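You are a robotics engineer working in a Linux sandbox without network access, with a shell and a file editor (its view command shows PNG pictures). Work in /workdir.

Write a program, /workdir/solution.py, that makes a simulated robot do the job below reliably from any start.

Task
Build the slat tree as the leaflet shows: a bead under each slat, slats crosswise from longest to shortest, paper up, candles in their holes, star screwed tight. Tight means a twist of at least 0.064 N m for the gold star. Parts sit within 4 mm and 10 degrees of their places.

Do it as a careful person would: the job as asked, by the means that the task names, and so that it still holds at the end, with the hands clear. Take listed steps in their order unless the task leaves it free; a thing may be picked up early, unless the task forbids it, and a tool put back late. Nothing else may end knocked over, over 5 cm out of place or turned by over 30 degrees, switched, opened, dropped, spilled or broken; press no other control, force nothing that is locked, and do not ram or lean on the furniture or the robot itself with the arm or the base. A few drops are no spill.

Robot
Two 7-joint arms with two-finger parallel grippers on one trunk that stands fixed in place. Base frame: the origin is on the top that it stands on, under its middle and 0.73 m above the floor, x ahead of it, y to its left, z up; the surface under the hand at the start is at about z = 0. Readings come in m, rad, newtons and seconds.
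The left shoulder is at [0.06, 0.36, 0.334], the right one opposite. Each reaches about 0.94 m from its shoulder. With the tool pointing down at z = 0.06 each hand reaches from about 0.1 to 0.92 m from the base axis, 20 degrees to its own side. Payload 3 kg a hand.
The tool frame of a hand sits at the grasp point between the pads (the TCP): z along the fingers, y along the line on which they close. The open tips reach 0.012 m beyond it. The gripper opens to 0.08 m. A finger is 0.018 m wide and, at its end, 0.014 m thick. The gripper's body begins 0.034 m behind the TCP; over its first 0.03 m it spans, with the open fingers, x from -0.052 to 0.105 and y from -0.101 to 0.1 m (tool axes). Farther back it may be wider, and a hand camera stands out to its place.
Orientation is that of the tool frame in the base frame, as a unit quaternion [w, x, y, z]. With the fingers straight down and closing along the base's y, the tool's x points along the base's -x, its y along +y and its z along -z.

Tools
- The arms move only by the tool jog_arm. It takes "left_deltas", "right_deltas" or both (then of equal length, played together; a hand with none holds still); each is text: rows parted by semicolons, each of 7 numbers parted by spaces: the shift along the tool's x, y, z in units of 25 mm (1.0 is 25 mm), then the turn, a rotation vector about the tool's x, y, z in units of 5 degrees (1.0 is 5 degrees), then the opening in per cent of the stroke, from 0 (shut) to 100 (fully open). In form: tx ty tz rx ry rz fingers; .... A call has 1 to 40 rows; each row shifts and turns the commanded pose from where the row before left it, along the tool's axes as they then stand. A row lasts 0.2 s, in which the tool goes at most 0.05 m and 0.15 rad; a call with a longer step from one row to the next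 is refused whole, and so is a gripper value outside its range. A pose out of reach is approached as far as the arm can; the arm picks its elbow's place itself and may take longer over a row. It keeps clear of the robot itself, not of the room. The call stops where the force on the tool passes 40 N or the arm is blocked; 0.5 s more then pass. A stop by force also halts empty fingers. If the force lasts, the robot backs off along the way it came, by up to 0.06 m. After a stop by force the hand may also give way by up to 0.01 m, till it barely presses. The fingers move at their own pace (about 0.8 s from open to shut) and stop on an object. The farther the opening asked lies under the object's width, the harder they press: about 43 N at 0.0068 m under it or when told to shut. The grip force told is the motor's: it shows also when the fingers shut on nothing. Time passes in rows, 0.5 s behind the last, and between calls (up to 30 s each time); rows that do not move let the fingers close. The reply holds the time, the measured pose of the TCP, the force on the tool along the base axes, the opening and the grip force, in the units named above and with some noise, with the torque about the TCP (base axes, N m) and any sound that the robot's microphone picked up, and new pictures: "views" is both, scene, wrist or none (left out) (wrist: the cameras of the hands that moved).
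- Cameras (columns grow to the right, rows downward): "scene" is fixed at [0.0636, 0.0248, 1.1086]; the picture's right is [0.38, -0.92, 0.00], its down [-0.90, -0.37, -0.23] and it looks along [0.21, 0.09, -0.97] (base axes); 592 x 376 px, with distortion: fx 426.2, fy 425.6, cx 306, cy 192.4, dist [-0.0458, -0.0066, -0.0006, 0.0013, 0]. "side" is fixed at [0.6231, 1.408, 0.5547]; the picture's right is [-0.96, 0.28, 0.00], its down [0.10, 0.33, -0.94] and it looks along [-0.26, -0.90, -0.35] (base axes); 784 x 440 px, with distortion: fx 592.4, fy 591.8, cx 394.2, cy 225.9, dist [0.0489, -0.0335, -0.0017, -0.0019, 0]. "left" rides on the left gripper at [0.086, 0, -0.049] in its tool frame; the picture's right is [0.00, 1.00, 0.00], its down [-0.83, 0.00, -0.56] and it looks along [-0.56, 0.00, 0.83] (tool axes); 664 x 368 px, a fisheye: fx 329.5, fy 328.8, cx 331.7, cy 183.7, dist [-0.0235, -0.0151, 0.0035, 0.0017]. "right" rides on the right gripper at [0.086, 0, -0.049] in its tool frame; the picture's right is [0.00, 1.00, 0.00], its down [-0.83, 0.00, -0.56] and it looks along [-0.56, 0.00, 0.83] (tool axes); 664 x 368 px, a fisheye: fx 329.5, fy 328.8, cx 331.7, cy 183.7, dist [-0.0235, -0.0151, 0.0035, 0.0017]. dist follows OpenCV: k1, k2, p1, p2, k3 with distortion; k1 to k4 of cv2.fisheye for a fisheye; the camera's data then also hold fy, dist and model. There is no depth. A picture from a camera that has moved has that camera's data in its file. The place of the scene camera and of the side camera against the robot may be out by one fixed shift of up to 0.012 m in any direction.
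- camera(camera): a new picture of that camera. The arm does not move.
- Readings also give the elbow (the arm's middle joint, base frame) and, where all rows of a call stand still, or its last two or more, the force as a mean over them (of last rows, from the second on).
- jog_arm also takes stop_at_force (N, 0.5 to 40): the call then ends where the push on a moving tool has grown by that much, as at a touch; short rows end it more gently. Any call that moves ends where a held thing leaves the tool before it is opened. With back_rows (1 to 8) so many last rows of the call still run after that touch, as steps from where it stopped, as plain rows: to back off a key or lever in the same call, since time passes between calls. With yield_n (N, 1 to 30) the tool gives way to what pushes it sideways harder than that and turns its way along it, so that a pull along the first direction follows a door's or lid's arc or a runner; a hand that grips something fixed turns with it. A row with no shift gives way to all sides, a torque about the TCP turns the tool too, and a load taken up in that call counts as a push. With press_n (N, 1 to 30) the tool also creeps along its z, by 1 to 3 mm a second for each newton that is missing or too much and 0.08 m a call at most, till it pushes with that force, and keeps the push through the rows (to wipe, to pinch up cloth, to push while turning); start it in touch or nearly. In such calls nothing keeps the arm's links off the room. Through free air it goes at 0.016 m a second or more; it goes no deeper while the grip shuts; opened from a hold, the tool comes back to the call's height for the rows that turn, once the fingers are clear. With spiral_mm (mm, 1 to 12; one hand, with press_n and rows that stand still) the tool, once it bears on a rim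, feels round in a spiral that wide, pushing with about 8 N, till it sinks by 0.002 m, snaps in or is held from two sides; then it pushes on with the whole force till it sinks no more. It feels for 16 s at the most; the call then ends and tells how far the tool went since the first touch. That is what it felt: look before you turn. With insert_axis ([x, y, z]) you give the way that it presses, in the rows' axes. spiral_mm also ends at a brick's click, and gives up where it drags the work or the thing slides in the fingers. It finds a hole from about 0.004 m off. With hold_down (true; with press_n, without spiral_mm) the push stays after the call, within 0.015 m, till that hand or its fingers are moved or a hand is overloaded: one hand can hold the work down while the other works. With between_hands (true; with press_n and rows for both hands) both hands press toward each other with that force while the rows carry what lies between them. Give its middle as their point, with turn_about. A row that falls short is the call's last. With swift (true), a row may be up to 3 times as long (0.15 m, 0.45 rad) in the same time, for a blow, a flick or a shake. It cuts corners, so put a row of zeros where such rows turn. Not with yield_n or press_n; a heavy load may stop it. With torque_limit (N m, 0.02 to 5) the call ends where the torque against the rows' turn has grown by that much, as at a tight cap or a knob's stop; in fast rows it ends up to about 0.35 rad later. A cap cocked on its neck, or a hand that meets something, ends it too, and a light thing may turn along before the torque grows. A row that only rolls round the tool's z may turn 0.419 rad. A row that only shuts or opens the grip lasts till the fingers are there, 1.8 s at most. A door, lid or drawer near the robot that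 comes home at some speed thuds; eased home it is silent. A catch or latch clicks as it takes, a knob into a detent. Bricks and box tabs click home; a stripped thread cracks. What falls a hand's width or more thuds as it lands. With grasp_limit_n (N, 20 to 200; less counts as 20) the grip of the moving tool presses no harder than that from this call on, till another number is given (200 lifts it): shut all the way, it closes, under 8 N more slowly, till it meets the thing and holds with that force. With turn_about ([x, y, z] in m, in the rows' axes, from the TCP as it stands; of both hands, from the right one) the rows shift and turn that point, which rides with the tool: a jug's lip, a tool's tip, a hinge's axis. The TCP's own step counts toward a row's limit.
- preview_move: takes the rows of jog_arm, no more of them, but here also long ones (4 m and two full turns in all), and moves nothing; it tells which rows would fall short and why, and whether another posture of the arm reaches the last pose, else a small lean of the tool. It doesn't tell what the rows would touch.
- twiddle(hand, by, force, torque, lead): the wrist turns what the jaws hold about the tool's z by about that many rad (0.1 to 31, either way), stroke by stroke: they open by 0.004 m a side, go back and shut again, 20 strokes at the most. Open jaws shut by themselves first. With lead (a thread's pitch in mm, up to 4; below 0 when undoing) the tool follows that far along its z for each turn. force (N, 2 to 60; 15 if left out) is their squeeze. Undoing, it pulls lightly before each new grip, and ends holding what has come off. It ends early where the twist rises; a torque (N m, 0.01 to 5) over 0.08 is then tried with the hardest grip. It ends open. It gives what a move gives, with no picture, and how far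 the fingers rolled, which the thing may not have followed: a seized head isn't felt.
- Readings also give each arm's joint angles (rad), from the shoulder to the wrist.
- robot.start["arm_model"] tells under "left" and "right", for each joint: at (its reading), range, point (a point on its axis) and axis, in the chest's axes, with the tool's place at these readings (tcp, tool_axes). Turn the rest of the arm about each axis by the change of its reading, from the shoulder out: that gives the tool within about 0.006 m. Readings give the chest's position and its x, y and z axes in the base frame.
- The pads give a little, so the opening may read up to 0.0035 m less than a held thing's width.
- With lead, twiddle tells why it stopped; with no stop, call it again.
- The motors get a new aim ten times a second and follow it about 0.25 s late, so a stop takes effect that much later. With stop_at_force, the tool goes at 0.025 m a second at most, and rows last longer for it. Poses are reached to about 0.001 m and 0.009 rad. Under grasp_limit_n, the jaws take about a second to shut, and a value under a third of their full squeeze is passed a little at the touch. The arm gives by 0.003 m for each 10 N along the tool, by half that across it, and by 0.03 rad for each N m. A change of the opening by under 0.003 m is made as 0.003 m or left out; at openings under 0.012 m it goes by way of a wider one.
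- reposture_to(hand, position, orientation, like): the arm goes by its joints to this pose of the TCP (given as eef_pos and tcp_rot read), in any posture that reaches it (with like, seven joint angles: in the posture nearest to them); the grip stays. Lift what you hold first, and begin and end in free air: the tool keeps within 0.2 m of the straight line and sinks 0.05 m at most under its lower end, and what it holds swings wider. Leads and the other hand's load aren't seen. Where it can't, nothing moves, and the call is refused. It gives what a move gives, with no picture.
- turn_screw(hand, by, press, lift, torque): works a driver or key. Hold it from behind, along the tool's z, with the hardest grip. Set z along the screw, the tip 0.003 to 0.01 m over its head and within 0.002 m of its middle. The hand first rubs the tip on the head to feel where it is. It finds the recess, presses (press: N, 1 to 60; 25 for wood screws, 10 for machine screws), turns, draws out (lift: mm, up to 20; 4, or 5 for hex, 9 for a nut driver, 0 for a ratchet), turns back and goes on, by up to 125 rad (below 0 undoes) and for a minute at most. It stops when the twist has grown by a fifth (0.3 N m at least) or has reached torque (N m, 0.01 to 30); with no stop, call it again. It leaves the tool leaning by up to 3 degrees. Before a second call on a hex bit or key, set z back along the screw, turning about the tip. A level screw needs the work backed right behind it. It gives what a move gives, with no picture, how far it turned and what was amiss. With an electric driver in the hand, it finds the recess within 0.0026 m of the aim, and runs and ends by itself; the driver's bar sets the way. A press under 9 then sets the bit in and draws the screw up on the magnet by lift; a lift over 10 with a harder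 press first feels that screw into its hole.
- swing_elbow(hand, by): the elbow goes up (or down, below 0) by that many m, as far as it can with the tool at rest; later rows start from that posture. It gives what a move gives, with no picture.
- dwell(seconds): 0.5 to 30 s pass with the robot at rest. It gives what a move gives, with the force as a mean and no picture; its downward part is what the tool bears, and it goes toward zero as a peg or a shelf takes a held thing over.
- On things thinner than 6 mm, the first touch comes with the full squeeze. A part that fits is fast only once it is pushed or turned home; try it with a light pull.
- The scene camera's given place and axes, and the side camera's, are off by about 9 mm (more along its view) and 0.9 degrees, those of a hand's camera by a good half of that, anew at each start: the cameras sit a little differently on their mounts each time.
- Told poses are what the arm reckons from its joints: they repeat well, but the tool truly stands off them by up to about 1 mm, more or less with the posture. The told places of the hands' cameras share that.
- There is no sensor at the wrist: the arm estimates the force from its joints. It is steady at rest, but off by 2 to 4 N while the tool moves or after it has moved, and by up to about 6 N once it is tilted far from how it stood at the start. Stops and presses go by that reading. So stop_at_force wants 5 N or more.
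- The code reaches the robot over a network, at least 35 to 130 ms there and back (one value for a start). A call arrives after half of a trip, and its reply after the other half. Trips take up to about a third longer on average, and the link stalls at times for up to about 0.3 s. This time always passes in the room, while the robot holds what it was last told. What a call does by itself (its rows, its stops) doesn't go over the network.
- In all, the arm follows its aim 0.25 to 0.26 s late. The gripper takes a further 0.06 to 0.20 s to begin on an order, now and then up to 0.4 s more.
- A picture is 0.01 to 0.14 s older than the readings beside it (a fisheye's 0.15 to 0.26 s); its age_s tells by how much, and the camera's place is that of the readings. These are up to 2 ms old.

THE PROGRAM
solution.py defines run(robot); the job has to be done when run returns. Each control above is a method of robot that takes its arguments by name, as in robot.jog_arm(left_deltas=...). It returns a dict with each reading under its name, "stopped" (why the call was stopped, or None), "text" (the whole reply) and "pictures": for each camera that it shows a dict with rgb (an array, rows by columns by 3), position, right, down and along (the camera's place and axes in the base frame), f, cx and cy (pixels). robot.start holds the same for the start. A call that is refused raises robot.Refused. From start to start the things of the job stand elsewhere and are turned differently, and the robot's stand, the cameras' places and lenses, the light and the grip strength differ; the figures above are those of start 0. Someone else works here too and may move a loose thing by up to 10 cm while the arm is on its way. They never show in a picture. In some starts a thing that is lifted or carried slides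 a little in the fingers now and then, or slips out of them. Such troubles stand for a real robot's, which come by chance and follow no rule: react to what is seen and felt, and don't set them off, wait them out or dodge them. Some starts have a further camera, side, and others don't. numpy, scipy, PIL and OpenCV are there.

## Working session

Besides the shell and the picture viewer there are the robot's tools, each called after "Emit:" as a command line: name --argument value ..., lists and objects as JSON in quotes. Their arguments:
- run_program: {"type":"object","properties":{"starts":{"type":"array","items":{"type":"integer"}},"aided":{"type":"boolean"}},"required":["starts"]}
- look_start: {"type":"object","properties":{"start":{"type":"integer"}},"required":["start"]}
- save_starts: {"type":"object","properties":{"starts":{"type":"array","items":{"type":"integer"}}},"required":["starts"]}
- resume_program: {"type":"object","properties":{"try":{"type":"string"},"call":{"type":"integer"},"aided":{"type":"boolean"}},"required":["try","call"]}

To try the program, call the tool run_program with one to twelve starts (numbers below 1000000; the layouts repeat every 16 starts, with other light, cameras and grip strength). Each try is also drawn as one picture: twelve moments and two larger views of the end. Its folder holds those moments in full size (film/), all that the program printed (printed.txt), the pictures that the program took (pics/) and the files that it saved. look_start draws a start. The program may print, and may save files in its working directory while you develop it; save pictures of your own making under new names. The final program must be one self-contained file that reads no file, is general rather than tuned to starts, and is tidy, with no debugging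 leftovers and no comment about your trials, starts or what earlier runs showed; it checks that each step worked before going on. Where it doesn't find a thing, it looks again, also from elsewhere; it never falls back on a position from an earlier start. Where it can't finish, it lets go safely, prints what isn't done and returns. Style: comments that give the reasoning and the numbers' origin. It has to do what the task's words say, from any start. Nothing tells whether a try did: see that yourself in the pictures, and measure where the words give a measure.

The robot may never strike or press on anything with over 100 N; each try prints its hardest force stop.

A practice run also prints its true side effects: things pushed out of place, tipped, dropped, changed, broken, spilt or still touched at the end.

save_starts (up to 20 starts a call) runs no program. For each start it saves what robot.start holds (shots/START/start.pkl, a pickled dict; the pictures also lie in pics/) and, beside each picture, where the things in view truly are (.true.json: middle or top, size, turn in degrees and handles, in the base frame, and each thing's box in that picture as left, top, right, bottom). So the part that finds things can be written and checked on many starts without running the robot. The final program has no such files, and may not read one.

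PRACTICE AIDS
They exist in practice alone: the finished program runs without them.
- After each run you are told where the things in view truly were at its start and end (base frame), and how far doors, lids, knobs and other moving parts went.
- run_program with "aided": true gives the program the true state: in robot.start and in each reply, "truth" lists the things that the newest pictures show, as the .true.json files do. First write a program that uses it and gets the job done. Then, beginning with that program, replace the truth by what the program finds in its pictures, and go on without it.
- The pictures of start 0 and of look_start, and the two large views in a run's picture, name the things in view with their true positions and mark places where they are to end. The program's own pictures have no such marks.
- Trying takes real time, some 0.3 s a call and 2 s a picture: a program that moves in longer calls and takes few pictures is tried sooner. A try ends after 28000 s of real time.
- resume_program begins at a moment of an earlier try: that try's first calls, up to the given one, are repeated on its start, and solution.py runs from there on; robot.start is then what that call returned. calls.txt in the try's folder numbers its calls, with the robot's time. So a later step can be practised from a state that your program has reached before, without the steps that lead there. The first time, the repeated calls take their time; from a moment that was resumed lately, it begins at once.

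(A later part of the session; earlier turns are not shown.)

```bash
cd /workdir && cat src/00_head.py src/10_geometry.py src/20_things.py
```

```text
import collections
import contextlib
import itertools

import cv2
import numpy as np
from numpy.linalg import inv, norm
from scipy import ndimage
from scipy.linalg import block_diag
from scipy.sparse import csgraph
from scipy.spatial.transform import Rotation

UP = np.array([0.0, 0.0, 1.0])


# ---------------------------------------------------------------------------------------------
# Poses (4 x 4, or stacks of them) and solids
# ---------------------------------------------------------------------------------------------

def unit(v):
    v = np.asarray(v, float)
    return v / (np.linalg.norm(v, axis=-1, keepdims=True) + 1e-12)


def pose(position=(0, 0, 0), rotation=np.eye(3)):
    T = np.eye(4)
    T[:3, :3], T[:3, 3] = rotation, position
    return T


def shift(x=0.0, y=0.0, z=0.0):
    return pose((x, y, z))


def turn(axis, degrees):
    """Rotation about "x", "y" or "z"."""
    return pose(rotation=Rotation.from_euler(axis, degrees, degrees=True).as_matrix())


def twist(v):
    """Pose from a shift and a rotation vector."""
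    return pose(v[:3], Rotation.from_rotvec(v[3:6]).as_matrix())


def rotvec(R):
    return Rotation.from_matrix(R[..., :3, :3]).as_rotvec()


def carry(T, points):
    return np.asarray(points) @ T[:3, :3].T + T[:3, 3]


def blend(A, B, share):
    """The pose that lies `share` of the way from A to B."""
    step = Rotation.from_rotvec(share * rotvec(A[:3, :3].T @ B[:3, :3])).as_matrix()
    return pose(A[:3, 3] + share * (B[:3, 3] - A[:3, 3]), A[:3, :3] @ step)


def apart(A, B):
    """Distance (m) and angle (degrees) between two poses."""
    return norm(A[:3, 3] - B[:3, 3]), np.degrees(norm(rotvec(A[:3, :3].T @ B[:3, :3])))


def heading(T):
    """Direction of a pose's x axis about the vertical, in degrees."""
    return np.degrees(np.arctan2(T[1, 0], T[0, 0]))


def angle(a, b):
    return np.degrees(np.arccos(np.clip(unit(a) @ unit(b), -1, 1)))


def wrap(degrees, period=360):
    return (degrees + period / 2) % period - period / 2


def pointing(position, axis):
    """A pose whose z is `axis`, reached from upright by the shortest turn."""
    across = np.cross(UP, axis)
    across = unit(across) if norm(across) > 1e-9 else np.array([1.0, 0, 0])
    return twist(np.r_[position, across * np.radians(angle(UP, axis))])


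def block(x, y, z, T=np.eye(4)):
    """A solid is a list of boxes (pose, half sizes). This one spans the ranges x, y and z of T."""
    low, high = np.array([x, y, z], float).T
    return [(T @ pose((low + high) / 2), (high - low) / 2)]


def drum(radius, z, T=np.eye(4), boxes=4):
    """A cylinder, as the polygon that some crossed boxes make."""
    side = radius * np.tan(np.pi / (2 * boxes))
    return [block((-radius, radius), (-side, side), z, T @ turn("z", 180 * i / boxes))[0] for i in range(boxes)]


def moved(T, solid):
    return [(T @ frame, half) for frame, half in solid]


def grown(solid, by):
    return [(frame, half + by) for frame, half in solid]


def stacked(solid):
    return np.array([box[0] for box in solid]), np.array([box[1] for box in solid])


def ball_gaps(centres, radii, solid):
    """Least distance from a solid of each set of balls; centres is (sets, balls, 3)."""
    poses, halves = stacked(solid)
    local = np.einsum("nsmi,mij->nsmj", centres[:, :, None] - poses[:, :3, 3], poses[:, :3, :3], optimize=True)
    return (norm(np.maximum(np.abs(local) - halves, 0), axis=-1) - radii[:, None]).min(axis=(1, 2))


def solid_gaps(poses, body, solid, far=0.04):
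    """Least distance (at most `far`) from a solid of `body` at each pose, by separating axes."""
    gaps = np.full(len(poses), far)
    if not solid or not body:
        return gaps
    (own, own_half), (other, other_half) = stacked(body), stacked(solid)
    own = poses[:, None] @ own
    offset = np.einsum("nbmi,mij->nbmj", own[:, :, None, :3, 3] - other[:, :3, 3], other[:, :3, :3], optimize=True)
    rough = norm(np.maximum(np.abs(offset) - other_half, 0), axis=-1) - norm(own_half, axis=1)[:, None]
    n, b, m = np.nonzero(rough < far)
    if len(n):
        A, B = own[n, b, :3, :3].transpose(0, 2, 1), other[m, :3, :3].transpose(0, 2, 1)
        crossed = np.cross(A[:, :, None], B[:, None]).reshape(-1, 9, 3)
        axes = unit(np.concatenate([A, B, crossed + 1e-9], axis=1))
        spans = [(np.abs(axes @ M.transpose(0, 2, 1)) * half[:, None]).sum(-1)
                 for M, half in ((A, own_half[b]), (B, other_half[m]))]
        between = np.abs((axes * (own[n, b, :3, 3] - other[m, :3, 3])[:, None]).sum(-1))
        np.minimum.at(gaps, n, (between - spans[0] - spans[1]).max(axis=1))
    return gaps


def hidden(eye, points, solid):
    """Which points lie behind (or in) a solid, seen from `eye`."""
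    if not solid or not len(points):
        return np.zeros(len(points), bool)
    poses, halves = stacked(solid)
    start = np.einsum("mi,mij->mj", eye - poses[:, :3, 3], poses[:, :3, :3])[:, :, None]
    way = poses[:, :3, :3].transpose(0, 2, 1) @ (points - eye).T + 1e-12
    a, b = (-halves[:, :, None] - start) / way, (halves[:, :, None] - start) / way
    enters, leaves = np.minimum(a, b).max(1), np.maximum(a, b).min(1)
    return ((enters < leaves) & (enters < 1) & (leaves > 0)).any(axis=0)


# ---------------------------------------------------------------------------------------------
# The things: sizes (measured in the hand cameras' pictures), solids and ways to grip them
# ---------------------------------------------------------------------------------------------

BOARD = 0.009  # height of the work board above the table
SLAT_LENGTHS = (0.23, 0.2, 0.17, 0.14, 0.11, 0.08)
HOLE = 0.01  # depth of a candle's hole
TIP = 0.012  # the finger tips reach this far beyond the TCP
ROUND = np.array([turn("z", yaw) for yaw in range(0, 360, 15)])


def downward(yaw=0.0, lean=0.0):
    """Fingers down. At yaw 0 the camera is on the robot's side; a lean above 0 raises the camera."""
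    return turn("z", yaw) @ turn("y", 180 + lean)


def pinch(point, yaw, lean, depth, across=0.0):
    """The tool pose that has `point` between the pads, `depth` from the tips, `across` toward the camera."""
    return pose(point) @ downward(yaw, lean) @ shift(-across, 0, depth - TIP)


# What shows of a thing is a list of outlines. "solid": the silhouette of the points' convex hull;
# "face" and "hole": a loop with the colour inside or outside it, which shows where it runs anticlockwise.
Outline = collections.namedtuple("Outline", "kind colour points")
Grasp = collections.namedtuple("Grasp", "cost tool width")  # the tool's pose is in the thing's frame


def rings(*profile, x=0.0, count=24):
    """Circles about z, one for each (radius, height)."""
    around = np.arange(count) * 2 * np.pi / count
    return np.concatenate([np.c_[x + r * np.cos(around), r * np.sin(around), np.full(count, z)] for r, z in profile])


def frames(*profile):
    """Rectangles about z, one for each (half length, half width, height)."""
    return np.array([(a * x, b * y, z) for x, y, z in profile for a, b in ((1, 1), (-1, 1), (-1, -1), (1, -1))])


class Thing:
    name, colour = "", ""
    solid, outlines = [], []  # for keeping clear of it, and for seeing it
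    sure = 0.75  # the share of its outlines that must show; the thing itself shows 0.1 to 0.2 more, look-alikes that much less
    rests, yaws = [np.eye(4)], range(0, 180, 5)  # the ways it can lie on a flat top, and the turns to search
    steady = 2  # so many of those ways will do for laying it down
    cant = 1.5  # degrees by which it may sit askew between the pads
    glimpse = 0.5  # so much of its outline has to show; long things never fit in a close picture
    flat = 5  # degrees within which it is taken to lie flat
    twins = np.array([np.eye(4), turn("z", 180)])  # the turns that leave it as it was
    handles = []  # the grasps by which the wrist turns it on the rod
    backs = []  # where a finger can press on it as it lies: points inside it, and how far below its top they are

    def __init__(self, T=None):
        self.pose = T

    def body(self):
        return moved(self.pose, self.solid)

    @property
    def place(self):
        return self.pose[:3, 3]

    def serves(self, grasp):
        """Whether it can be put in its place from this grasp, with that place in the camera's view."""
        return angle(grasp[:3, 2], -UP) < 42

    def nearest(self, seat):
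        """The seat, turned as the thing now is."""
        return min(seat @ self.twins, key=lambda twin: apart(twin, self.pose)[1])


class Bead(Thing):
    """A barrel about z, with its origin in the middle."""
    name, colour, cant = "bead", "red", 8
    rests, yaws = [shift(z=0.0075), shift(z=0.015) @ turn("x", 90)], range(0, 180, 30)
    twins, backs = ROUND, [((x, y, 0), 0.0075) for x, y in ((0, 0), (0.008, 0), (-0.008, 0), (0, 0.008), (0, -0.008))]
    solid = drum(0.015, (-0.0075, 0.0075))
    outlines = [Outline("solid", "red", rings(*((0.015 - 0.0026 * abs(h) ** 3.5, 0.0075 * h) for h in np.linspace(-1, 1, 7)))),
                *(Outline("hole", "red", rings((0.0091, 0.0075 * side))[::side]) for side in (1, -1))]

    def grasps(self):
        """On a leaning finger the bead sits toward the low corner."""
        for yaw, lean, depth in itertools.product(range(0, 360, 15), (0, 15, -15, 30, -30, 45, -50), (0.006, 0.0045, 0.003)):
            across = 0.002 if lean == 0 else -0.004 * lean / 45
            yield Grasp(abs(lean) / 15 + (0.006 - depth) * 400, pinch((0, 0, 0), yaw, lean, depth, across), 0.03)


class Slat(Thing):
    """Its length along x, the paper toward z, the origin in the middle."""
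    colour, glimpse = "green", 0.15
    rests = [shift(z=0.006), shift(z=0.015) @ turn("x", 90)]
    handles = [Grasp(0, pinch((0, 0, 0), yaw, 0, 0.003), 0.03) for yaw in (0, 180)]

    def __init__(self, length, T=None):
        super().__init__(T)
        self.length = length
        self.name = f"{length * 1000:.0f} mm slat"
        self.solid = block((-length / 2, length / 2), (-0.015, 0.015), (-0.006, 0.006))
        self.sockets = [(side * (length / 2 - 0.013), 0, 0.006 - HOLE) for side in (-1, 1) if length > 0.15]  # the holes' bottoms
        # The holes are snug: a candle first tips the slat by 8 degrees, till that binds on the rod, and only then goes in.
        self.give = np.radians(8) * (length / 2 - 0.013) - 0.001
        self.backs = [((share * (length / 2 - 0.015), 0, 0), 0.006) for share in (0, 0.5, -0.5, 1, -1)]
        self.outlines = [Outline("solid", "green", frames((length / 2, 0.015, -0.006), (length / 2, 0.015, 0.006))),
                         Outline("hole", "green", frames((0.0064, 0.0064, 0.006))),
                         *(Outline("hole", "green", rings((0.00595, 0.006), x=x, count=16)) for x, _, _ in self.sockets)]

    def grasps(self):
        """Best near the middle, with the square hole a little toward the camera, where it shows."""
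        for side, lean, ahead, room in itertools.product((1, -1), (0, 15, -15, 30, 40), np.arange(-0.097, 0.1, 0.015),
                                                         (0.0015, 0.004)):
            if abs(ahead) < self.length / 2 - 0.01:
                sin, cos = np.sin(np.radians(abs(lean))), np.cos(np.radians(lean))
                depth = (0.006 - room - 0.009 * sin) / cos
                cost = abs(lean) / 15 + abs(ahead - 0.008) * (40 if ahead > 0 else 55) + (room - 0.0015) * 300
                yield Grasp(cost, pinch((side * ahead, 0, 0), 90 - 90 * side, lean, depth), 0.03)


class Candle(Thing):
    """Stands along z on its origin."""
    name, colour, sure, flat = "candle", "wax", 0.62, 12
    rests, yaws = [shift(z=0.0055) @ turn("y", 90), shift(z=0.0005)], range(0, 360, 15)
    steady = 1  # it only stands in the rack
    twins = ROUND
    solid = drum(0.0055, (0, 0.037), boxes=2) + drum(0.002, (0.037, 0.049), boxes=2)
    outlines = [Outline("solid", "wax", rings((0.0039, 0), (0.0055, 0.0016), (0.0055, 0.0371))),
                Outline("solid", "gold", rings((0.0012, 0.0371), (0.0027, 0.042), (0.0003, 0.0493), count=12))]

    def grasps(self):
        """With the camera low the hand leans out of the tree, and sees the candle's foot."""
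        for yaw, lean in itertools.product(range(0, 360, 15), (-22, -14, -30, -10)):
            yield Grasp(abs(lean + 22) / 10, pinch((0, 0, 0.031), yaw, lean, 0.007), 0.011)
        # One that lies is taken by its lower end, which leaves room for the other hand.
        for twin, yaw, lean in itertools.product(self.twins, (-90, 90), (0, 15, -15, 30, -30, 45)):
            tool = pinch((0, 0, 0), yaw, lean, 0.004 - abs(lean) * 0.00006, -np.clip(lean / 6000, -0.005, 0.005))
            yield Grasp(3 + 2 * (yaw > 0) + abs(lean) / 8, twin @ shift(z=0.007) @ turn("x", -90) @ tool, 0.011)


class Star(Thing):
    """From the hub's underside along z to the top point; the plate's faces look along y."""
    name, colour, sure, flat = "star", "gold", 0.72, 0
    rests, yaws = [shift(z=0.012) @ turn("x", 97), np.eye(4)], range(0, 360, 8)
    backs = [((0, 0, 0.034), 0.0042)]
    handles = [Grasp(0, pinch((0, 0, 0.039), yaw, 0, 0.007), 0.01) for yaw in (0, 180)]
    solid = drum(0.011, (0, 0.012)) + block((-0.027, 0.027), (-0.0042, 0.0042), (0.011, 0.062))
    ray = np.array([(x, y, z) for x, z in ((0, -0.004), (0.0075, 0.0103), (0, 0.0276), (-0.0075, 0.0103))
                    for y in (-0.0042, 0.0042)])
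    outlines = [Outline("solid", "gold", points) for points in
                [rings((0.0109, 0), (0.0109, 0.012)), rings((0.005, 0.012), (0.004, 0.022), count=8),
                 *map(carry, (shift(z=0.0341) @ turn("y", 72 * i) for i in range(5)), [ray] * 5)]]

    def grasps(self):
        """Lying, it can only be taken by the hub; only from the top, by the plate's faces, can the wrist screw it on."""
        for side, lean, depth in itertools.product((90, -90), (0, -10, 10, -20), (0.009, 0.007, 0.005)):
            lying = shift(0, 0, 0.0005 - 0.0002 * max(lean, 0)) @ turn("z", 90 + side) @ turn("x", -90)
            yield Grasp(max(lean / 3, -lean / 10) + (0.009 - depth) * 300, lying @ pinch((0, 0, 0), -90, lean, depth), 0.022)
        yield from self.handles


class Foot(Thing):
    """The foot with its square rod; the origin is on the board."""
    name, colour, sure, yaws = "foot", "white", 0.7, [0]
    radius, top, shoulder, stud = 0.058, 0.036, 0.201, 0.209
    solid = drum(radius, (0, top)) + block((-0.006, 0.006), (-0.006, 0.006), (top, stud))
    outlines = [Outline("face", "white", rings((radius - 0.0003, top - 0.0007), count=64)),
                Outline("solid", "wood", frames((0.006, 0.006, top), (0.006, 0.006, 0.197), (0.0042, 0.0042, shoulder))),
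                Outline("solid", "white", rings((0.003, shoulder), (0.003, stud), count=12))]


class Rack(Thing):
    """The candles' rack, along x; the origin is on the board."""
    name, colour, sure = "rack", "wood", 0.45
    solid = block((-0.126, 0.126), (-0.015, 0.015), (0, 0.012))
    outlines = [Outline("solid", "wood", frames((0.126, 0.015, 0), (0.126, 0.015, 0.012)))]
    sockets = 0.042 * (np.arange(6) - 2.5)


class Leaflet(Thing):
    """The origin is the middle of its lower edge. Board, walls and bin stand fixed around it."""
    name, colour = "leaflet", "white"
    sheet = shift(z=0.0035) @ turn("y", 29.6)
    solid = (block((-0.001, 0.008), (-0.213, 0.213), (0, 0.302), sheet)
             + block((0.004, 0.06), (-0.213, 0.213), (0, 0.2), sheet))
    outlines = [Outline("face", "white", carry(sheet @ shift(z=0.151) @ turn("y", -90), frames((0.151, 0.2107, 0))))]
    ground = (block((-0.345, 0.205), (-0.44, 0.44), (-0.05, 0)) + block((-0.8, 0.2), (-0.8, 1), (-0.1, -BOARD)))
    # Triangulated from the hand cameras: back wall, right wall, bin, the wall shelf over it, the shelf's
    # slanting brackets, and the dresser with lamp and peg rail behind the right arm.
    room = (block((0.2, 0.4), (-1, 1.2), (-0.1, 1.2)) + block((-1.2, 0.4), (-1, -0.8), (-0.1, 1.2))
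            + block((-0.05, 0.2), (0.46, 0.8), (0, 0.15)) + block((-0.37, 0.2), (0.39, 1.2), (0.78, 0.9))
            + block((-0.55, 0), (0.49, 1.1), (-0.02, 0.2), shift(0.2, 0, 0.53) @ turn("y", 30.5))
            + block((-1.4, -0.74), (-0.8, -0.33), (-0.1, 0.66)))
```

```bash
cd /workdir && cat src/30_vision.py src/40_arm.py
```

```text
# ---------------------------------------------------------------------------------------------
# Pictures, and fitting the things' outlines to the edges in them
# ---------------------------------------------------------------------------------------------

# The materials' R, G and B as multiples of the work board's, measured in the hand cameras' pictures.
COLOURS = {"green": (0.43, 0.84, 0.68), "red": (1.03, 0.4, 0.47), "gold": (1.06, 0.98, 0.52),
           "wood": (1.2, 1.06, 0.88), "white": (1.59, 1.67, 1.88), "wax": (1.59, 1.67, 1.88)}
Camera = collections.namedtuple("Camera", "correction tint")  # from its told pose to the true one; how it shows the board


class View:
    """One picture of a hand camera. `mount` is its told pose; `blockers` is what of the robot may hide things."""

    def __init__(self, picture, camera, blockers):
        axes = np.array([picture["right"], picture["down"], picture["along"]]).T
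        self.mount = pose(picture["position"], Rotation.from_matrix(axes).as_matrix())
        self.camera, self.blockers = camera, blockers
        self.focal, self.centre = np.array([picture["f"], picture["fy"]]), np.array([picture["cx"], picture["cy"]])
        self.lens = np.r_[picture["dist"][::-1], 1]
        self.size = np.array(picture["rgb"].shape[1::-1])
        self.image = cv2.GaussianBlur(np.float32(picture["rgb"] / np.median(picture["rgb"][::4, ::4, 1])), (0, 0), 0.6)

    @property
    def pose(self):
        return self.mount @ self.camera.correction

    def read(self, pixels):
        """The colours at these pixels, with the board at about (1, 1, 1)."""
        flat = np.float32(pixels).reshape(-1, pixels.shape[-2], 2)
        colours = cv2.remap(self.image, flat, None, cv2.INTER_LINEAR, borderMode=cv2.BORDER_REPLICATE)
        return colours.reshape(*pixels.shape[:-1], 3) / self.camera.tint

    def project(self, points):
        T = self.pose
        local = (points - T[:3, 3]) @ T[:3, :3]
        out = norm(local[..., :2], axis=-1, keepdims=True) + 1e-12
        theta = np.minimum(np.arctan2(out, local[..., 2:]), 1.4)
        return self.centre + self.focal * local[..., :2] / out * theta * np.polyval(self.lens, theta ** 2)

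    def shows(self, pixels):
        """Inside the picture and inside the fisheye's circle, which ends at about one focal length."""
        inside = ((pixels > 2) & (pixels < self.size - 3)).all(-1)
        return inside & (norm((pixels - self.centre) / self.focal, axis=-1) < 0.97)


def contrasts(outline):
    """Two sets of weights on R, G and B whose sums fall where the outline's material ends; a third tells its hue.

    On white that is plain brightness; wax in the shade is no brighter than wood, but bluer. Else the first sum is 0
    on the material in any shade and below 0 on the board, so that a dark side face makes no edge against the top.
    The depth of the colour tells it from the black fingers, and under a sheen. A hole may be dark or show bare wood.
    """
    colour, nothing = unit(COLOURS[outline.colour]), np.zeros(3)
    shaded, depth = unit(colour * colour.sum() - 1), unit(colour - 0.95 * colour.mean())
    plain = {"wax": (-0.4, -1, 2), "white": colour / 1.5, "wood": shaded}
    if outline.colour in plain:
        return np.array([plain[outline.colour], nothing, nothing])
    white = unit(COLOURS["white"])
    hue = colour - (colour @ white) * white
    return np.array([(depth, colour / 2), (shaded, depth)][outline.kind != "hole"] + (hue / (hue @ hue),))


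Marks = collections.namedtuple("Marks", "points pixels normals slopes weights kinds total")


def marks(thing, view, others):
    """Points on the thing's outlines that should show as edges, with their normals (away from the material)."""
    eye = view.pose[:3, 3]
    parts, cones = [], []
    for outline in thing.outlines:
        loop = carry(thing.pose, outline.points)
        if outline.kind == "solid":
            local = (loop - eye) @ pointing(eye, loop.mean(0) - eye)[:3, :3]
            loop = loop[cv2.convexHull(np.float32(local[:, :2] / np.abs(local[:, 2:]))[:, None], returnPoints=False)[:, 0]]
        sides = np.roll(loop, -1, axis=0) - loop
        facing = outline.kind == "solid" or unit(np.cross(sides[0], sides[1])) @ unit(eye - loop.mean(0)) > 0.2
        outward = unit(np.cross(loop - eye, sides))
        outward *= -np.sign(outward @ (loop.mean(0) - eye))[:, None]
        # One mark for every 3 px, but fewer on long sides, so that a slat's short ends count too.
        spans = norm(np.cross(unit(loop + sides / 2 - eye), sides), axis=1) * view.focal[0] / norm(loop - eye, axis=1)
        counts = np.cumsum(np.r_[0, np.minimum(spans / 3, np.maximum(spans / 12, 20))])
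        index, shares = np.divmod(np.interp(np.arange(0.5, counts[-1] * facing), counts, np.arange(len(counts))), 1)
        index = index.astype(int)
        hole = outline.kind == "hole"
        parts.append((loop[index] + shares[:, None] * sides[index], sides[index], outward[index] * (-1 if hole else 1),
                      np.tile(contrasts(outline), (len(index), 1, 1)), np.full(len(index), "hole" if hole else outline.colour)))
        if not hole:
            cones.append((outward, norm(loop.mean(0) - eye), outline.colour))
    points, sides, outward, weights, kinds = (np.concatenate(column) for column in zip(*parts))

    # An edge doesn't show where something hides it, or where its own colour lies beside it.
    beside = points + outward * norm(points - eye, axis=1, keepdims=True) * 2 / view.focal[0] - eye
    keep = np.ones(len(points), bool)
    for planes, distance, colour in cones:
        covered = ((beside @ planes.T).max(axis=1) < 0) & (kinds != "hole")
        keep &= ~(covered & ((kinds == colour) | (norm(points - eye, axis=1) > distance)))
    total = keep.sum()
    pixels = view.project(points)
    keep &= view.shows(pixels)
    others = [other for other in others if other is not thing]
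    alike = [box for other in others if other.colour == thing.colour != "white" for box in other.body()]
    keep[keep] = ~hidden(eye, eye + 3 * beside[keep], alike)
    nearer = points + 0.003 * unit(eye - points)
    keep[keep] = ~hidden(eye, nearer[keep], view.blockers + [box for other in others for box in other.body()])

    points, pixels = points[keep], pixels[keep]
    slopes = (view.project(points[:, None] + 1e-5 * np.eye(3)) - pixels[:, None]) / 1e-5
    normals = unit(np.einsum("nij,ni->nj", slopes, sides[keep])[:, ::-1] * [1, -1])
    slopes = np.einsum("nij,nj->ni", slopes, normals)
    signs = np.sign((slopes * outward[keep]).sum(axis=1, keepdims=True))
    return Marks(points, pixels, normals * signs, slopes * signs, weights[keep], kinds[keep], total)


def edges(found, view, reach):
    """For each mark, how many px along its normal the material ends (nan if not within `reach`)."""
    if not len(found.points):
        return np.zeros(0)
    blur = max(0.8, reach / 5)
    steps = np.arange(-int(2 * reach + 6 * blur + 4), int(2 * reach + 6 * blur + 4) + 1) / 2
    normals = found.normals[:, None]
    lines = found.pixels[:, None] + steps[:, None] * normals
    colours = np.mean([view.read(lines + along * normals[..., ::-1] * [1, -1]) for along in (-1, 0, 1)], axis=0)
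    profiles = found.weights @ colours.transpose(0, 2, 1)
    profiles[:, 2] /= norm(colours, axis=-1) + 0.1  # the hue: 1 on the material, 0 on white
    inner, outer = (np.roll(profiles, side * int(2 * blur + 3), axis=-1) for side in (1, -1))
    # The slopes, scaled to the height of a step that the lens has blurred by about 1 px. Noise is about 0.02.
    drops = -ndimage.gaussian_filter1d(profiles[:, :2], 2 * blur, order=1, mode="nearest") * 5 * np.hypot(blur, 1.1)
    peaks = (drops > np.roll(drops, 1, axis=-1)) & (drops >= np.roll(drops, -1, axis=-1)) & (drops > 0.07)
    peaks[:, 0] &= inner[:, 0] > 0.55 * outer[:, 0]
    peaks[:, 1] &= (outer[:, 2] < 0.7 * inner[:, 2]) | (found.kinds == "hole")[:, None]
    peaks &= (((inner[:, 2] > 0.15) | (inner[:, 2] == 0)) & (np.abs(steps) <= reach) & view.shows(lines))[:, None]
    merits = peaks * np.sqrt(np.abs(drops)) * np.exp(-0.7 * (steps / reach) ** 2)
    which, best = np.divmod(merits.reshape(len(lines), -1).argmax(axis=1), len(steps))
    a, b, c = (drops[np.arange(len(best)), which, np.clip(best + i, 0, len(steps) - 1)] for i in (-1, 0, 1))
    return np.where(peaks.any(axis=(1, 2)), steps[best] + 0.25 * (a - c) / (a - 2 * b + c - 1e-9), np.nan)


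def leeway(sideways, height, tilt, yaw, T=np.eye(4)):
    """How far a pose may be off along and about T's x, y and z: standard deviations in mm and degrees."""
    shifts, turns = np.r_[np.broadcast_to(sideways, 2), height] / 1000, np.radians(np.r_[np.broadcast_to(tilt, 2), yaw])
    return block_diag(T[:3, :3] * shifts, T[:3, :3] * turns)


STANDING = leeway(20, 0.1, 0.1, 30)
UPRIGHT = leeway(3, 2, 2, 10)
LEANING = leeway(20, 6, 25, 30)
Match = collections.namedtuple("Match", "share seen whole")


def fit(groups, views, others=(), reach=10, mounts=()):
    """Moves groups (things, leeway) onto their edges, by robust Gauss-Newton over a narrowing search.

    A thing may be in several groups, and cameras are fitted too if `mounts` lists them as (camera, leeway).
    Edges may also lie about a third of a pixel in or out in each view, since blur lets the brighter side grow.
    """
    things = list({thing: None for group, _ in groups for thing in group})
    sigmas = block_diag(*(spread for _, spread in (*groups, *mounts)), 0.3 * np.eye(2 * len(views)))
    state, first_bias = np.zeros(len(sigmas)), 6 * (len(groups) + len(mounts))
    for span in (reach, reach, max(reach / 2, 3), max(reach / 4, 3), 2.5, 2):
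        rows, misses = [], []
        for thing, (v, view) in itertools.product(things, enumerate(views)):
            found = marks(thing, view, others)
            offsets = edges(found, view, span)
            good = np.isfinite(offsets)
            points, slopes, T = found.points[good], found.slopes[good], view.pose
            row = np.zeros((len(points), len(sigmas)))
            for g, (group, _) in enumerate(groups):
                if thing in group:
                    row[:, 6 * g:6 * g + 6] = np.c_[slopes, np.cross(points - group[0].place, slopes)]
            for c, (camera, _) in enumerate(mounts, len(groups)):
                if camera is view.camera:
                    row[:, 6 * c:6 * c + 6] = -np.c_[slopes @ T[:3, :3], np.cross(points - T[:3, 3], slopes) @ T[:3, :3]]
            bias = first_bias + 2 * v + (found.weights[good, 0].sum(axis=1) > 1)
            row[np.arange(len(points)), bias] = 1
            rows.append(row)
            misses.append(offsets[good] - state[bias])
        J, miss, step = np.concatenate(rows) @ sigmas, np.concatenate(misses), np.zeros(len(sigmas))
        for scale in (span, span / 2, span / 3, span / 3):
            weighted = J.T / (1 + ((miss - J @ step) / scale) ** 2) ** 2 / max(1, span / 5) ** 2
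            step = np.linalg.solve(weighted @ J + np.eye(len(step)), weighted @ miss - np.linalg.solve(sigmas, state))
        step = sigmas @ step
        state += step
        for g, (group, _) in enumerate(groups):
            pivot = pose(group[0].place)
            for thing in group:
                thing.pose = pivot @ twist(step[6 * g:6 * g + 6]) @ inv(pivot) @ thing.pose
        for c, (camera, _) in enumerate(mounts, len(groups)):
            camera.correction[:] = camera.correction @ twist(step[6 * c:6 * c + 6])


def match(things, views, others=()):
    """The share of the marks that have their edge within 1.2 px + 0.5 mm, and how many whole outlines' worth show.

    A thing's small features, a hole or a flame, tell it from tape and other look-alikes. So they count about
    as much as the rest, and `whole` tells whether they are in view.
    """
    hits, count, seen, whole = 0, 0, 0, True
    for thing in things:
        found = [marks(thing, view, others) for view in views]
        good = np.concatenate([np.abs(edges(some, view, 4)) < 1.2 + 0.0005 * norm(some.slopes, axis=1)
                               for some, view in zip(found, views)])
        _, kinds, counts = np.unique(np.concatenate([some.kinds for some in found]), return_inverse=True, return_counts=True)
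        hits += len(good) * np.average(good, weights=1 / (counts[kinds] + 10)) if len(good) else 0
        count += len(good)
        seen += sum(len(some.points) / max(some.total, 1) for some in found) / len(things)
        whole &= (counts > 5).sum() == len({(outline.kind == "hole", outline.colour) for outline in thing.outlines})
    return Match(hits / (count + 2), seen, whole)


def sweep(thing, view, shifts):
    """The thing's pose after whichever of the shifts puts the most contrast across its outlines."""
    found = marks(thing, view, ())
    pixels = view.project(found.points + shifts[:, None])
    inside, outside = ((view.read(pixels + side * found.normals) * found.weights[:, 0]).sum(axis=-1) for side in (-5, 5))
    return pose(shifts[np.argmax((np.clip(inside - outside, -0.5, 0.5) * view.shows(pixels)).sum(axis=1))]) @ thing.pose


class Plan:
    """A top view of the work area, made of several pictures, in which things are searched by their footprints."""
    cell = 0.0025

    def __init__(self, views, leaflet, colour, height, known):
        self.corner = np.r_[-0.05, leaflet.place[1] - 0.7]
        x, y = np.meshgrid(*(self.corner[i] + self.cell * np.arange(count) for i, count in enumerate((310, 540))))
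        points = np.dstack([x, y, np.full_like(x, height)])

        def hue(rgb):  # brightness counts little, since shade changes it
            logs = np.log(np.asarray(rgb) + 0.1)
            return logs - 0.8 * logs.mean(axis=-1, keepdims=True) - 0.2 * np.log(1.1)

        wanted, total, count = hue(COLOURS[colour]), 0, 0
        for view in views:
            pixels, eye, coarse = view.project(points), view.pose[:3, 3], points[2::5, 2::5]
            behind = hidden(eye, coarse.reshape(-1, 3), view.blockers + known).reshape(coarse.shape[:2])
            weight = view.shows(pixels) * ~behind.repeat(5, 0).repeat(5, 1) / ((points - eye) ** 2).sum(axis=-1)
            hues = hue(view.read(pixels))
            hues /= np.maximum(hues @ wanted / (wanted @ wanted), 1)[..., None]  # a deeper colour is as good
            total += weight * np.maximum(1 - norm(hues - wanted, axis=-1) / norm(wanted), 0)
            count += weight
        self.likeness = np.float32(total / (count + 0.1))

    def search(self, thing, rest, count):
        """The best few places for the thing, lying as in `rest`: its colour inside the footprint and none around."""
        best, yaws = np.zeros_like(self.likeness), np.zeros_like(self.likeness)
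        shapes = [carry(rest, outline.points) for outline in thing.outlines if outline.colour == thing.colour]
        half = int(norm(np.concatenate(shapes)[:, :2], axis=1).max() / self.cell) + 5
        for yaw in thing.yaws:
            inside = np.zeros((2 * half + 1, 2 * half + 1), np.float32)
            for shape in shapes:
                corners = (carry(turn("z", yaw), shape)[:, :2] / self.cell + half) * 16
                cv2.fillConvexPoly(inside, cv2.convexHull(np.int32(corners)), 1, shift=4)
            around = cv2.dilate(inside, np.ones((7, 7))) - inside
            score = cv2.filter2D(self.likeness, -1, inside / inside.sum() - around / around.sum(), borderType=cv2.BORDER_CONSTANT)
            yaws[score > best] = yaw
            best = np.maximum(best, score)
        for _ in range(count):
            row, column = np.unravel_index(np.argmax(best), best.shape)
            if best[row, column] > 0.06:
                yield shift(*self.corner + self.cell * np.array([column, row])) @ turn("z", yaws[row, column]) @ rest
            cv2.circle(best, (int(column), int(row)), 8, 0, -1)


# ---------------------------------------------------------------------------------------------
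# The arms' kinematics and shape
# ---------------------------------------------------------------------------------------------

# The hand in its tool frame, from the data sheet and from pictures taken with the other hand:
# body, the box on its -x side, the camera's stalk and the camera on its +x side.
PALM = (block((-0.021, 0.021), (-0.101, 0.101), (-0.06, -0.034))
        + block((-0.032, 0.032), (-0.104, 0.102), (-0.13, -0.06))
        + block((-0.052, -0.02), (-0.017, 0.017), (-0.078, -0.041))
        + block((-0.04, 0.04), (-0.007, 0.007), (-0.007, 0.007), shift(0.06, 0, -0.072) @ turn("y", -24))
        + block((-0.016, 0.016), (-0.017, 0.017), (-0.028, 0.002), shift(0.086, 0, -0.049) @ turn("y", -34)))
SWEEP = drum(0.11, (-0.13, -0.034))  # what it passes through while the wrist rolls


def fingers(gap):
    solid = []
    for side in (-1, 1):
        solid += block((-0.009, 0.009), sorted((side * gap / 2, side * (gap / 2 + 0.014))), (-0.008, TIP))
        solid += block((-0.011, 0.011), sorted((side * (gap / 2 + 0.004), side * (gap / 2 + 0.026))), (-0.034, -0.008))
    return solid


class Arm:
    """Joint axes from the robot's own model, with balls around the links."""

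    def __init__(self, name, start):
        model = start["arm_model"][name]
        chest = pose(start["chest position"], np.array(start["chest axes"]).T)
        self.name = name
        self.zero = np.array(model["at"])
        self.low, self.high = np.array(model["range"]).T
        self.low[3] = 0.75  # the elbow is straight at 0.47; this keeps 7 mm of reach in hand
        self.points = carry(chest, model["point"])
        self.axes = unit(np.array(model["axis"]) @ chest[:3, :3].T)
        self.tool = chest @ pose(model["tcp"], Rotation.from_matrix(np.array(model["tool_axes"]).T).as_matrix())
        self.shoulder = self.points[1]
        self.sense = np.sign(self.axes[0, 2])  # the left arm counts its rolling joints the other way

        # Link sizes as the scene camera shows them. The forearm passes the wrist on one side.
        p, a, z = self.points, self.axes, self.tool[:3, 2]
        upper, fore = unit(p[2] - p[1]), a[4] * np.sign(a[4] @ (p[4] - p[3]))
        balls = [(0, p[1] - d * UP, 0.058) for d in (0.1, 0.16)]
        balls += [(0, p[1] + d * a[1], 0.062) for d in (-0.07, 0, 0.07)]
        balls += [(0, p[1] - 0.075 * UP - 0.045 * self.sense * a[1], 0.058)]
        balls += [(1, p[1] + d * upper, 0.06) for d in (0.1, 0.17, 0.24, 0.3)]
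        balls += [(3, p[3] + d * a[3], 0.06) for d in (-0.055, 0, 0.055)]
        balls += [(3, p[4] - d * fore, 0.06) for d in (0.33, 0.27, 0.21)]
        balls += [(4, p[4] - d * fore + 0.08 * self.sense * a[5], 0.04) for d in (0.15, 0.11, 0.06)]
        balls += [(4, p[4] + 0.07 * self.sense * a[5], 0.058), (5, p[4], 0.055)]
        balls += [(5, p[6] - d * z, 0.055) for d in (0.147, 0.087)] + [(6, p[6] - 0.032 * z, 0.05)]
        self.link, self.centres, self.radii = (np.array(column) for column in zip(*balls))
        at = pose(self.shoulder * [1, 1, 0])
        # Felt with a slat's end and a finger: from 40 to 150 mm up the column is wider than it looks.
        self.stand = (drum(0.072, (0, 0.04), at) + drum(0.089, (0.038, 0.15), at @ shift(0.011), boxes=8)
                      + block((-0.15, 0.0), (-0.095, 0.095), (0, 0.02), at)
                      + block((-0.15, 0.0), (-0.07, 0.07), (0, 0.13), at))

    def links(self, q):
        """How each link has moved from where the model gives it: (postures, 7, 4, 4)."""
        steps = np.tile(np.eye(4), (len(q), 7, 1, 1))
        turns = ((q - self.zero)[:, :, None] * self.axes).reshape(-1, 3)
        steps[..., :3, :3] = Rotation.from_rotvec(turns).as_matrix().reshape(-1, 7, 3, 3)
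        steps[..., :3, 3] = self.points - np.einsum("njab,jb->nja", steps[..., :3, :3], self.points)
        for j in range(1, 7):
            steps[:, j] = steps[:, j - 1] @ steps[:, j]
        return steps

    def tools(self, q):
        return self.links(q)[:, 6] @ self.tool

    def balls(self, q):
        links = self.links(q)[:, self.link]
        return np.einsum("nbij,bj->nbi", links[..., :3, :3], self.centres) + links[..., :3, 3]

    def strain(self, q):
        """A cost of postures, and its slope: near a joint's end, or with the elbow swung out."""
        over = np.maximum(0.35 - (self.high - q), 0) - np.maximum(0.35 - (q - self.low), 0)
        swing = np.array([0, 0, 0.25, 0, 0.1, 0, 0])
        return (8 * over ** 2 + swing * q ** 2).sum(-1), 16 * over + 2 * swing * q

    def solve(self, q, goals, rounds=40, ease=0.0):
        """Damped least squares from the postures q. With `ease` the elbow also seeks less strain."""
        q = q.copy()
        for i in range(rounds + 1):
            links = self.links(q)
            tools = links[:, 6] @ self.tool
            miss = np.c_[goals[:, :3, 3] - tools[:, :3, 3],
                         0.3 * rotvec(goals[:, :3, :3] @ tools[:, :3, :3].transpose(0, 2, 1))]
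            if i == rounds:
                return q, norm(miss, axis=1) < 0.001
            axes = np.einsum("njab,jb->nja", links[..., :3, :3], self.axes)
            points = np.einsum("njab,jb->nja", links[..., :3, :3], self.points) + links[..., :3, 3]
            J = np.concatenate([np.cross(axes, tools[:, None, :3, 3] - points), 0.3 * axes], axis=2)
            wish = -np.clip(ease * self.strain(q)[1], -0.15, 0.15) * (i < rounds - 6)
            rest = miss - np.einsum("nja,nj->na", J, wish)
            step = wish + (J @ np.linalg.solve(J.transpose(0, 2, 1) @ J + 1e-4 * np.eye(6), rest[..., None]))[..., 0]
            step /= np.maximum(1, np.abs(step).max(axis=1, keepdims=True) / 0.4)
            q = np.clip(q + step, self.low + 0.02, self.high - 0.02)

    def postures(self, goals, swings=(0.0,)):
        """Elbow-up postures for each goal: (goals, tries, 7), and which of them reach it."""
        wrists = goals[:, :3, 3] - 0.2 * goals[:, :3, 2] - self.shoulder
        bearing = np.arctan2(wrists[:, 1], wrists[:, 0])
        yaw = np.arctan2(-goals[:, 0, 1], goals[:, 1, 1])
        roll = wrap(self.sense * (bearing - yaw) - (self.low[6] + self.high[6]) / 2, 2 * np.pi)
        seeds = np.tile([0, 0, 0, 2.3, 0, 0.85, 0], (len(goals), len(swings), 1)).astype(float)
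        seeds[..., 0] = self.sense * bearing[:, None] - swings
        seeds[..., 2] = swings
        seeds[..., 6] = (roll + (self.low[6] + self.high[6]) / 2)[:, None]
        seeds = np.clip(seeds, self.low + 0.1, self.high - 0.1).reshape(-1, 7)
        q, reached = self.solve(seeds, np.repeat(goals, len(swings), axis=0), ease=0.15)
        return q.reshape(len(goals), -1, 7), reached.reshape(len(goals), -1)
```

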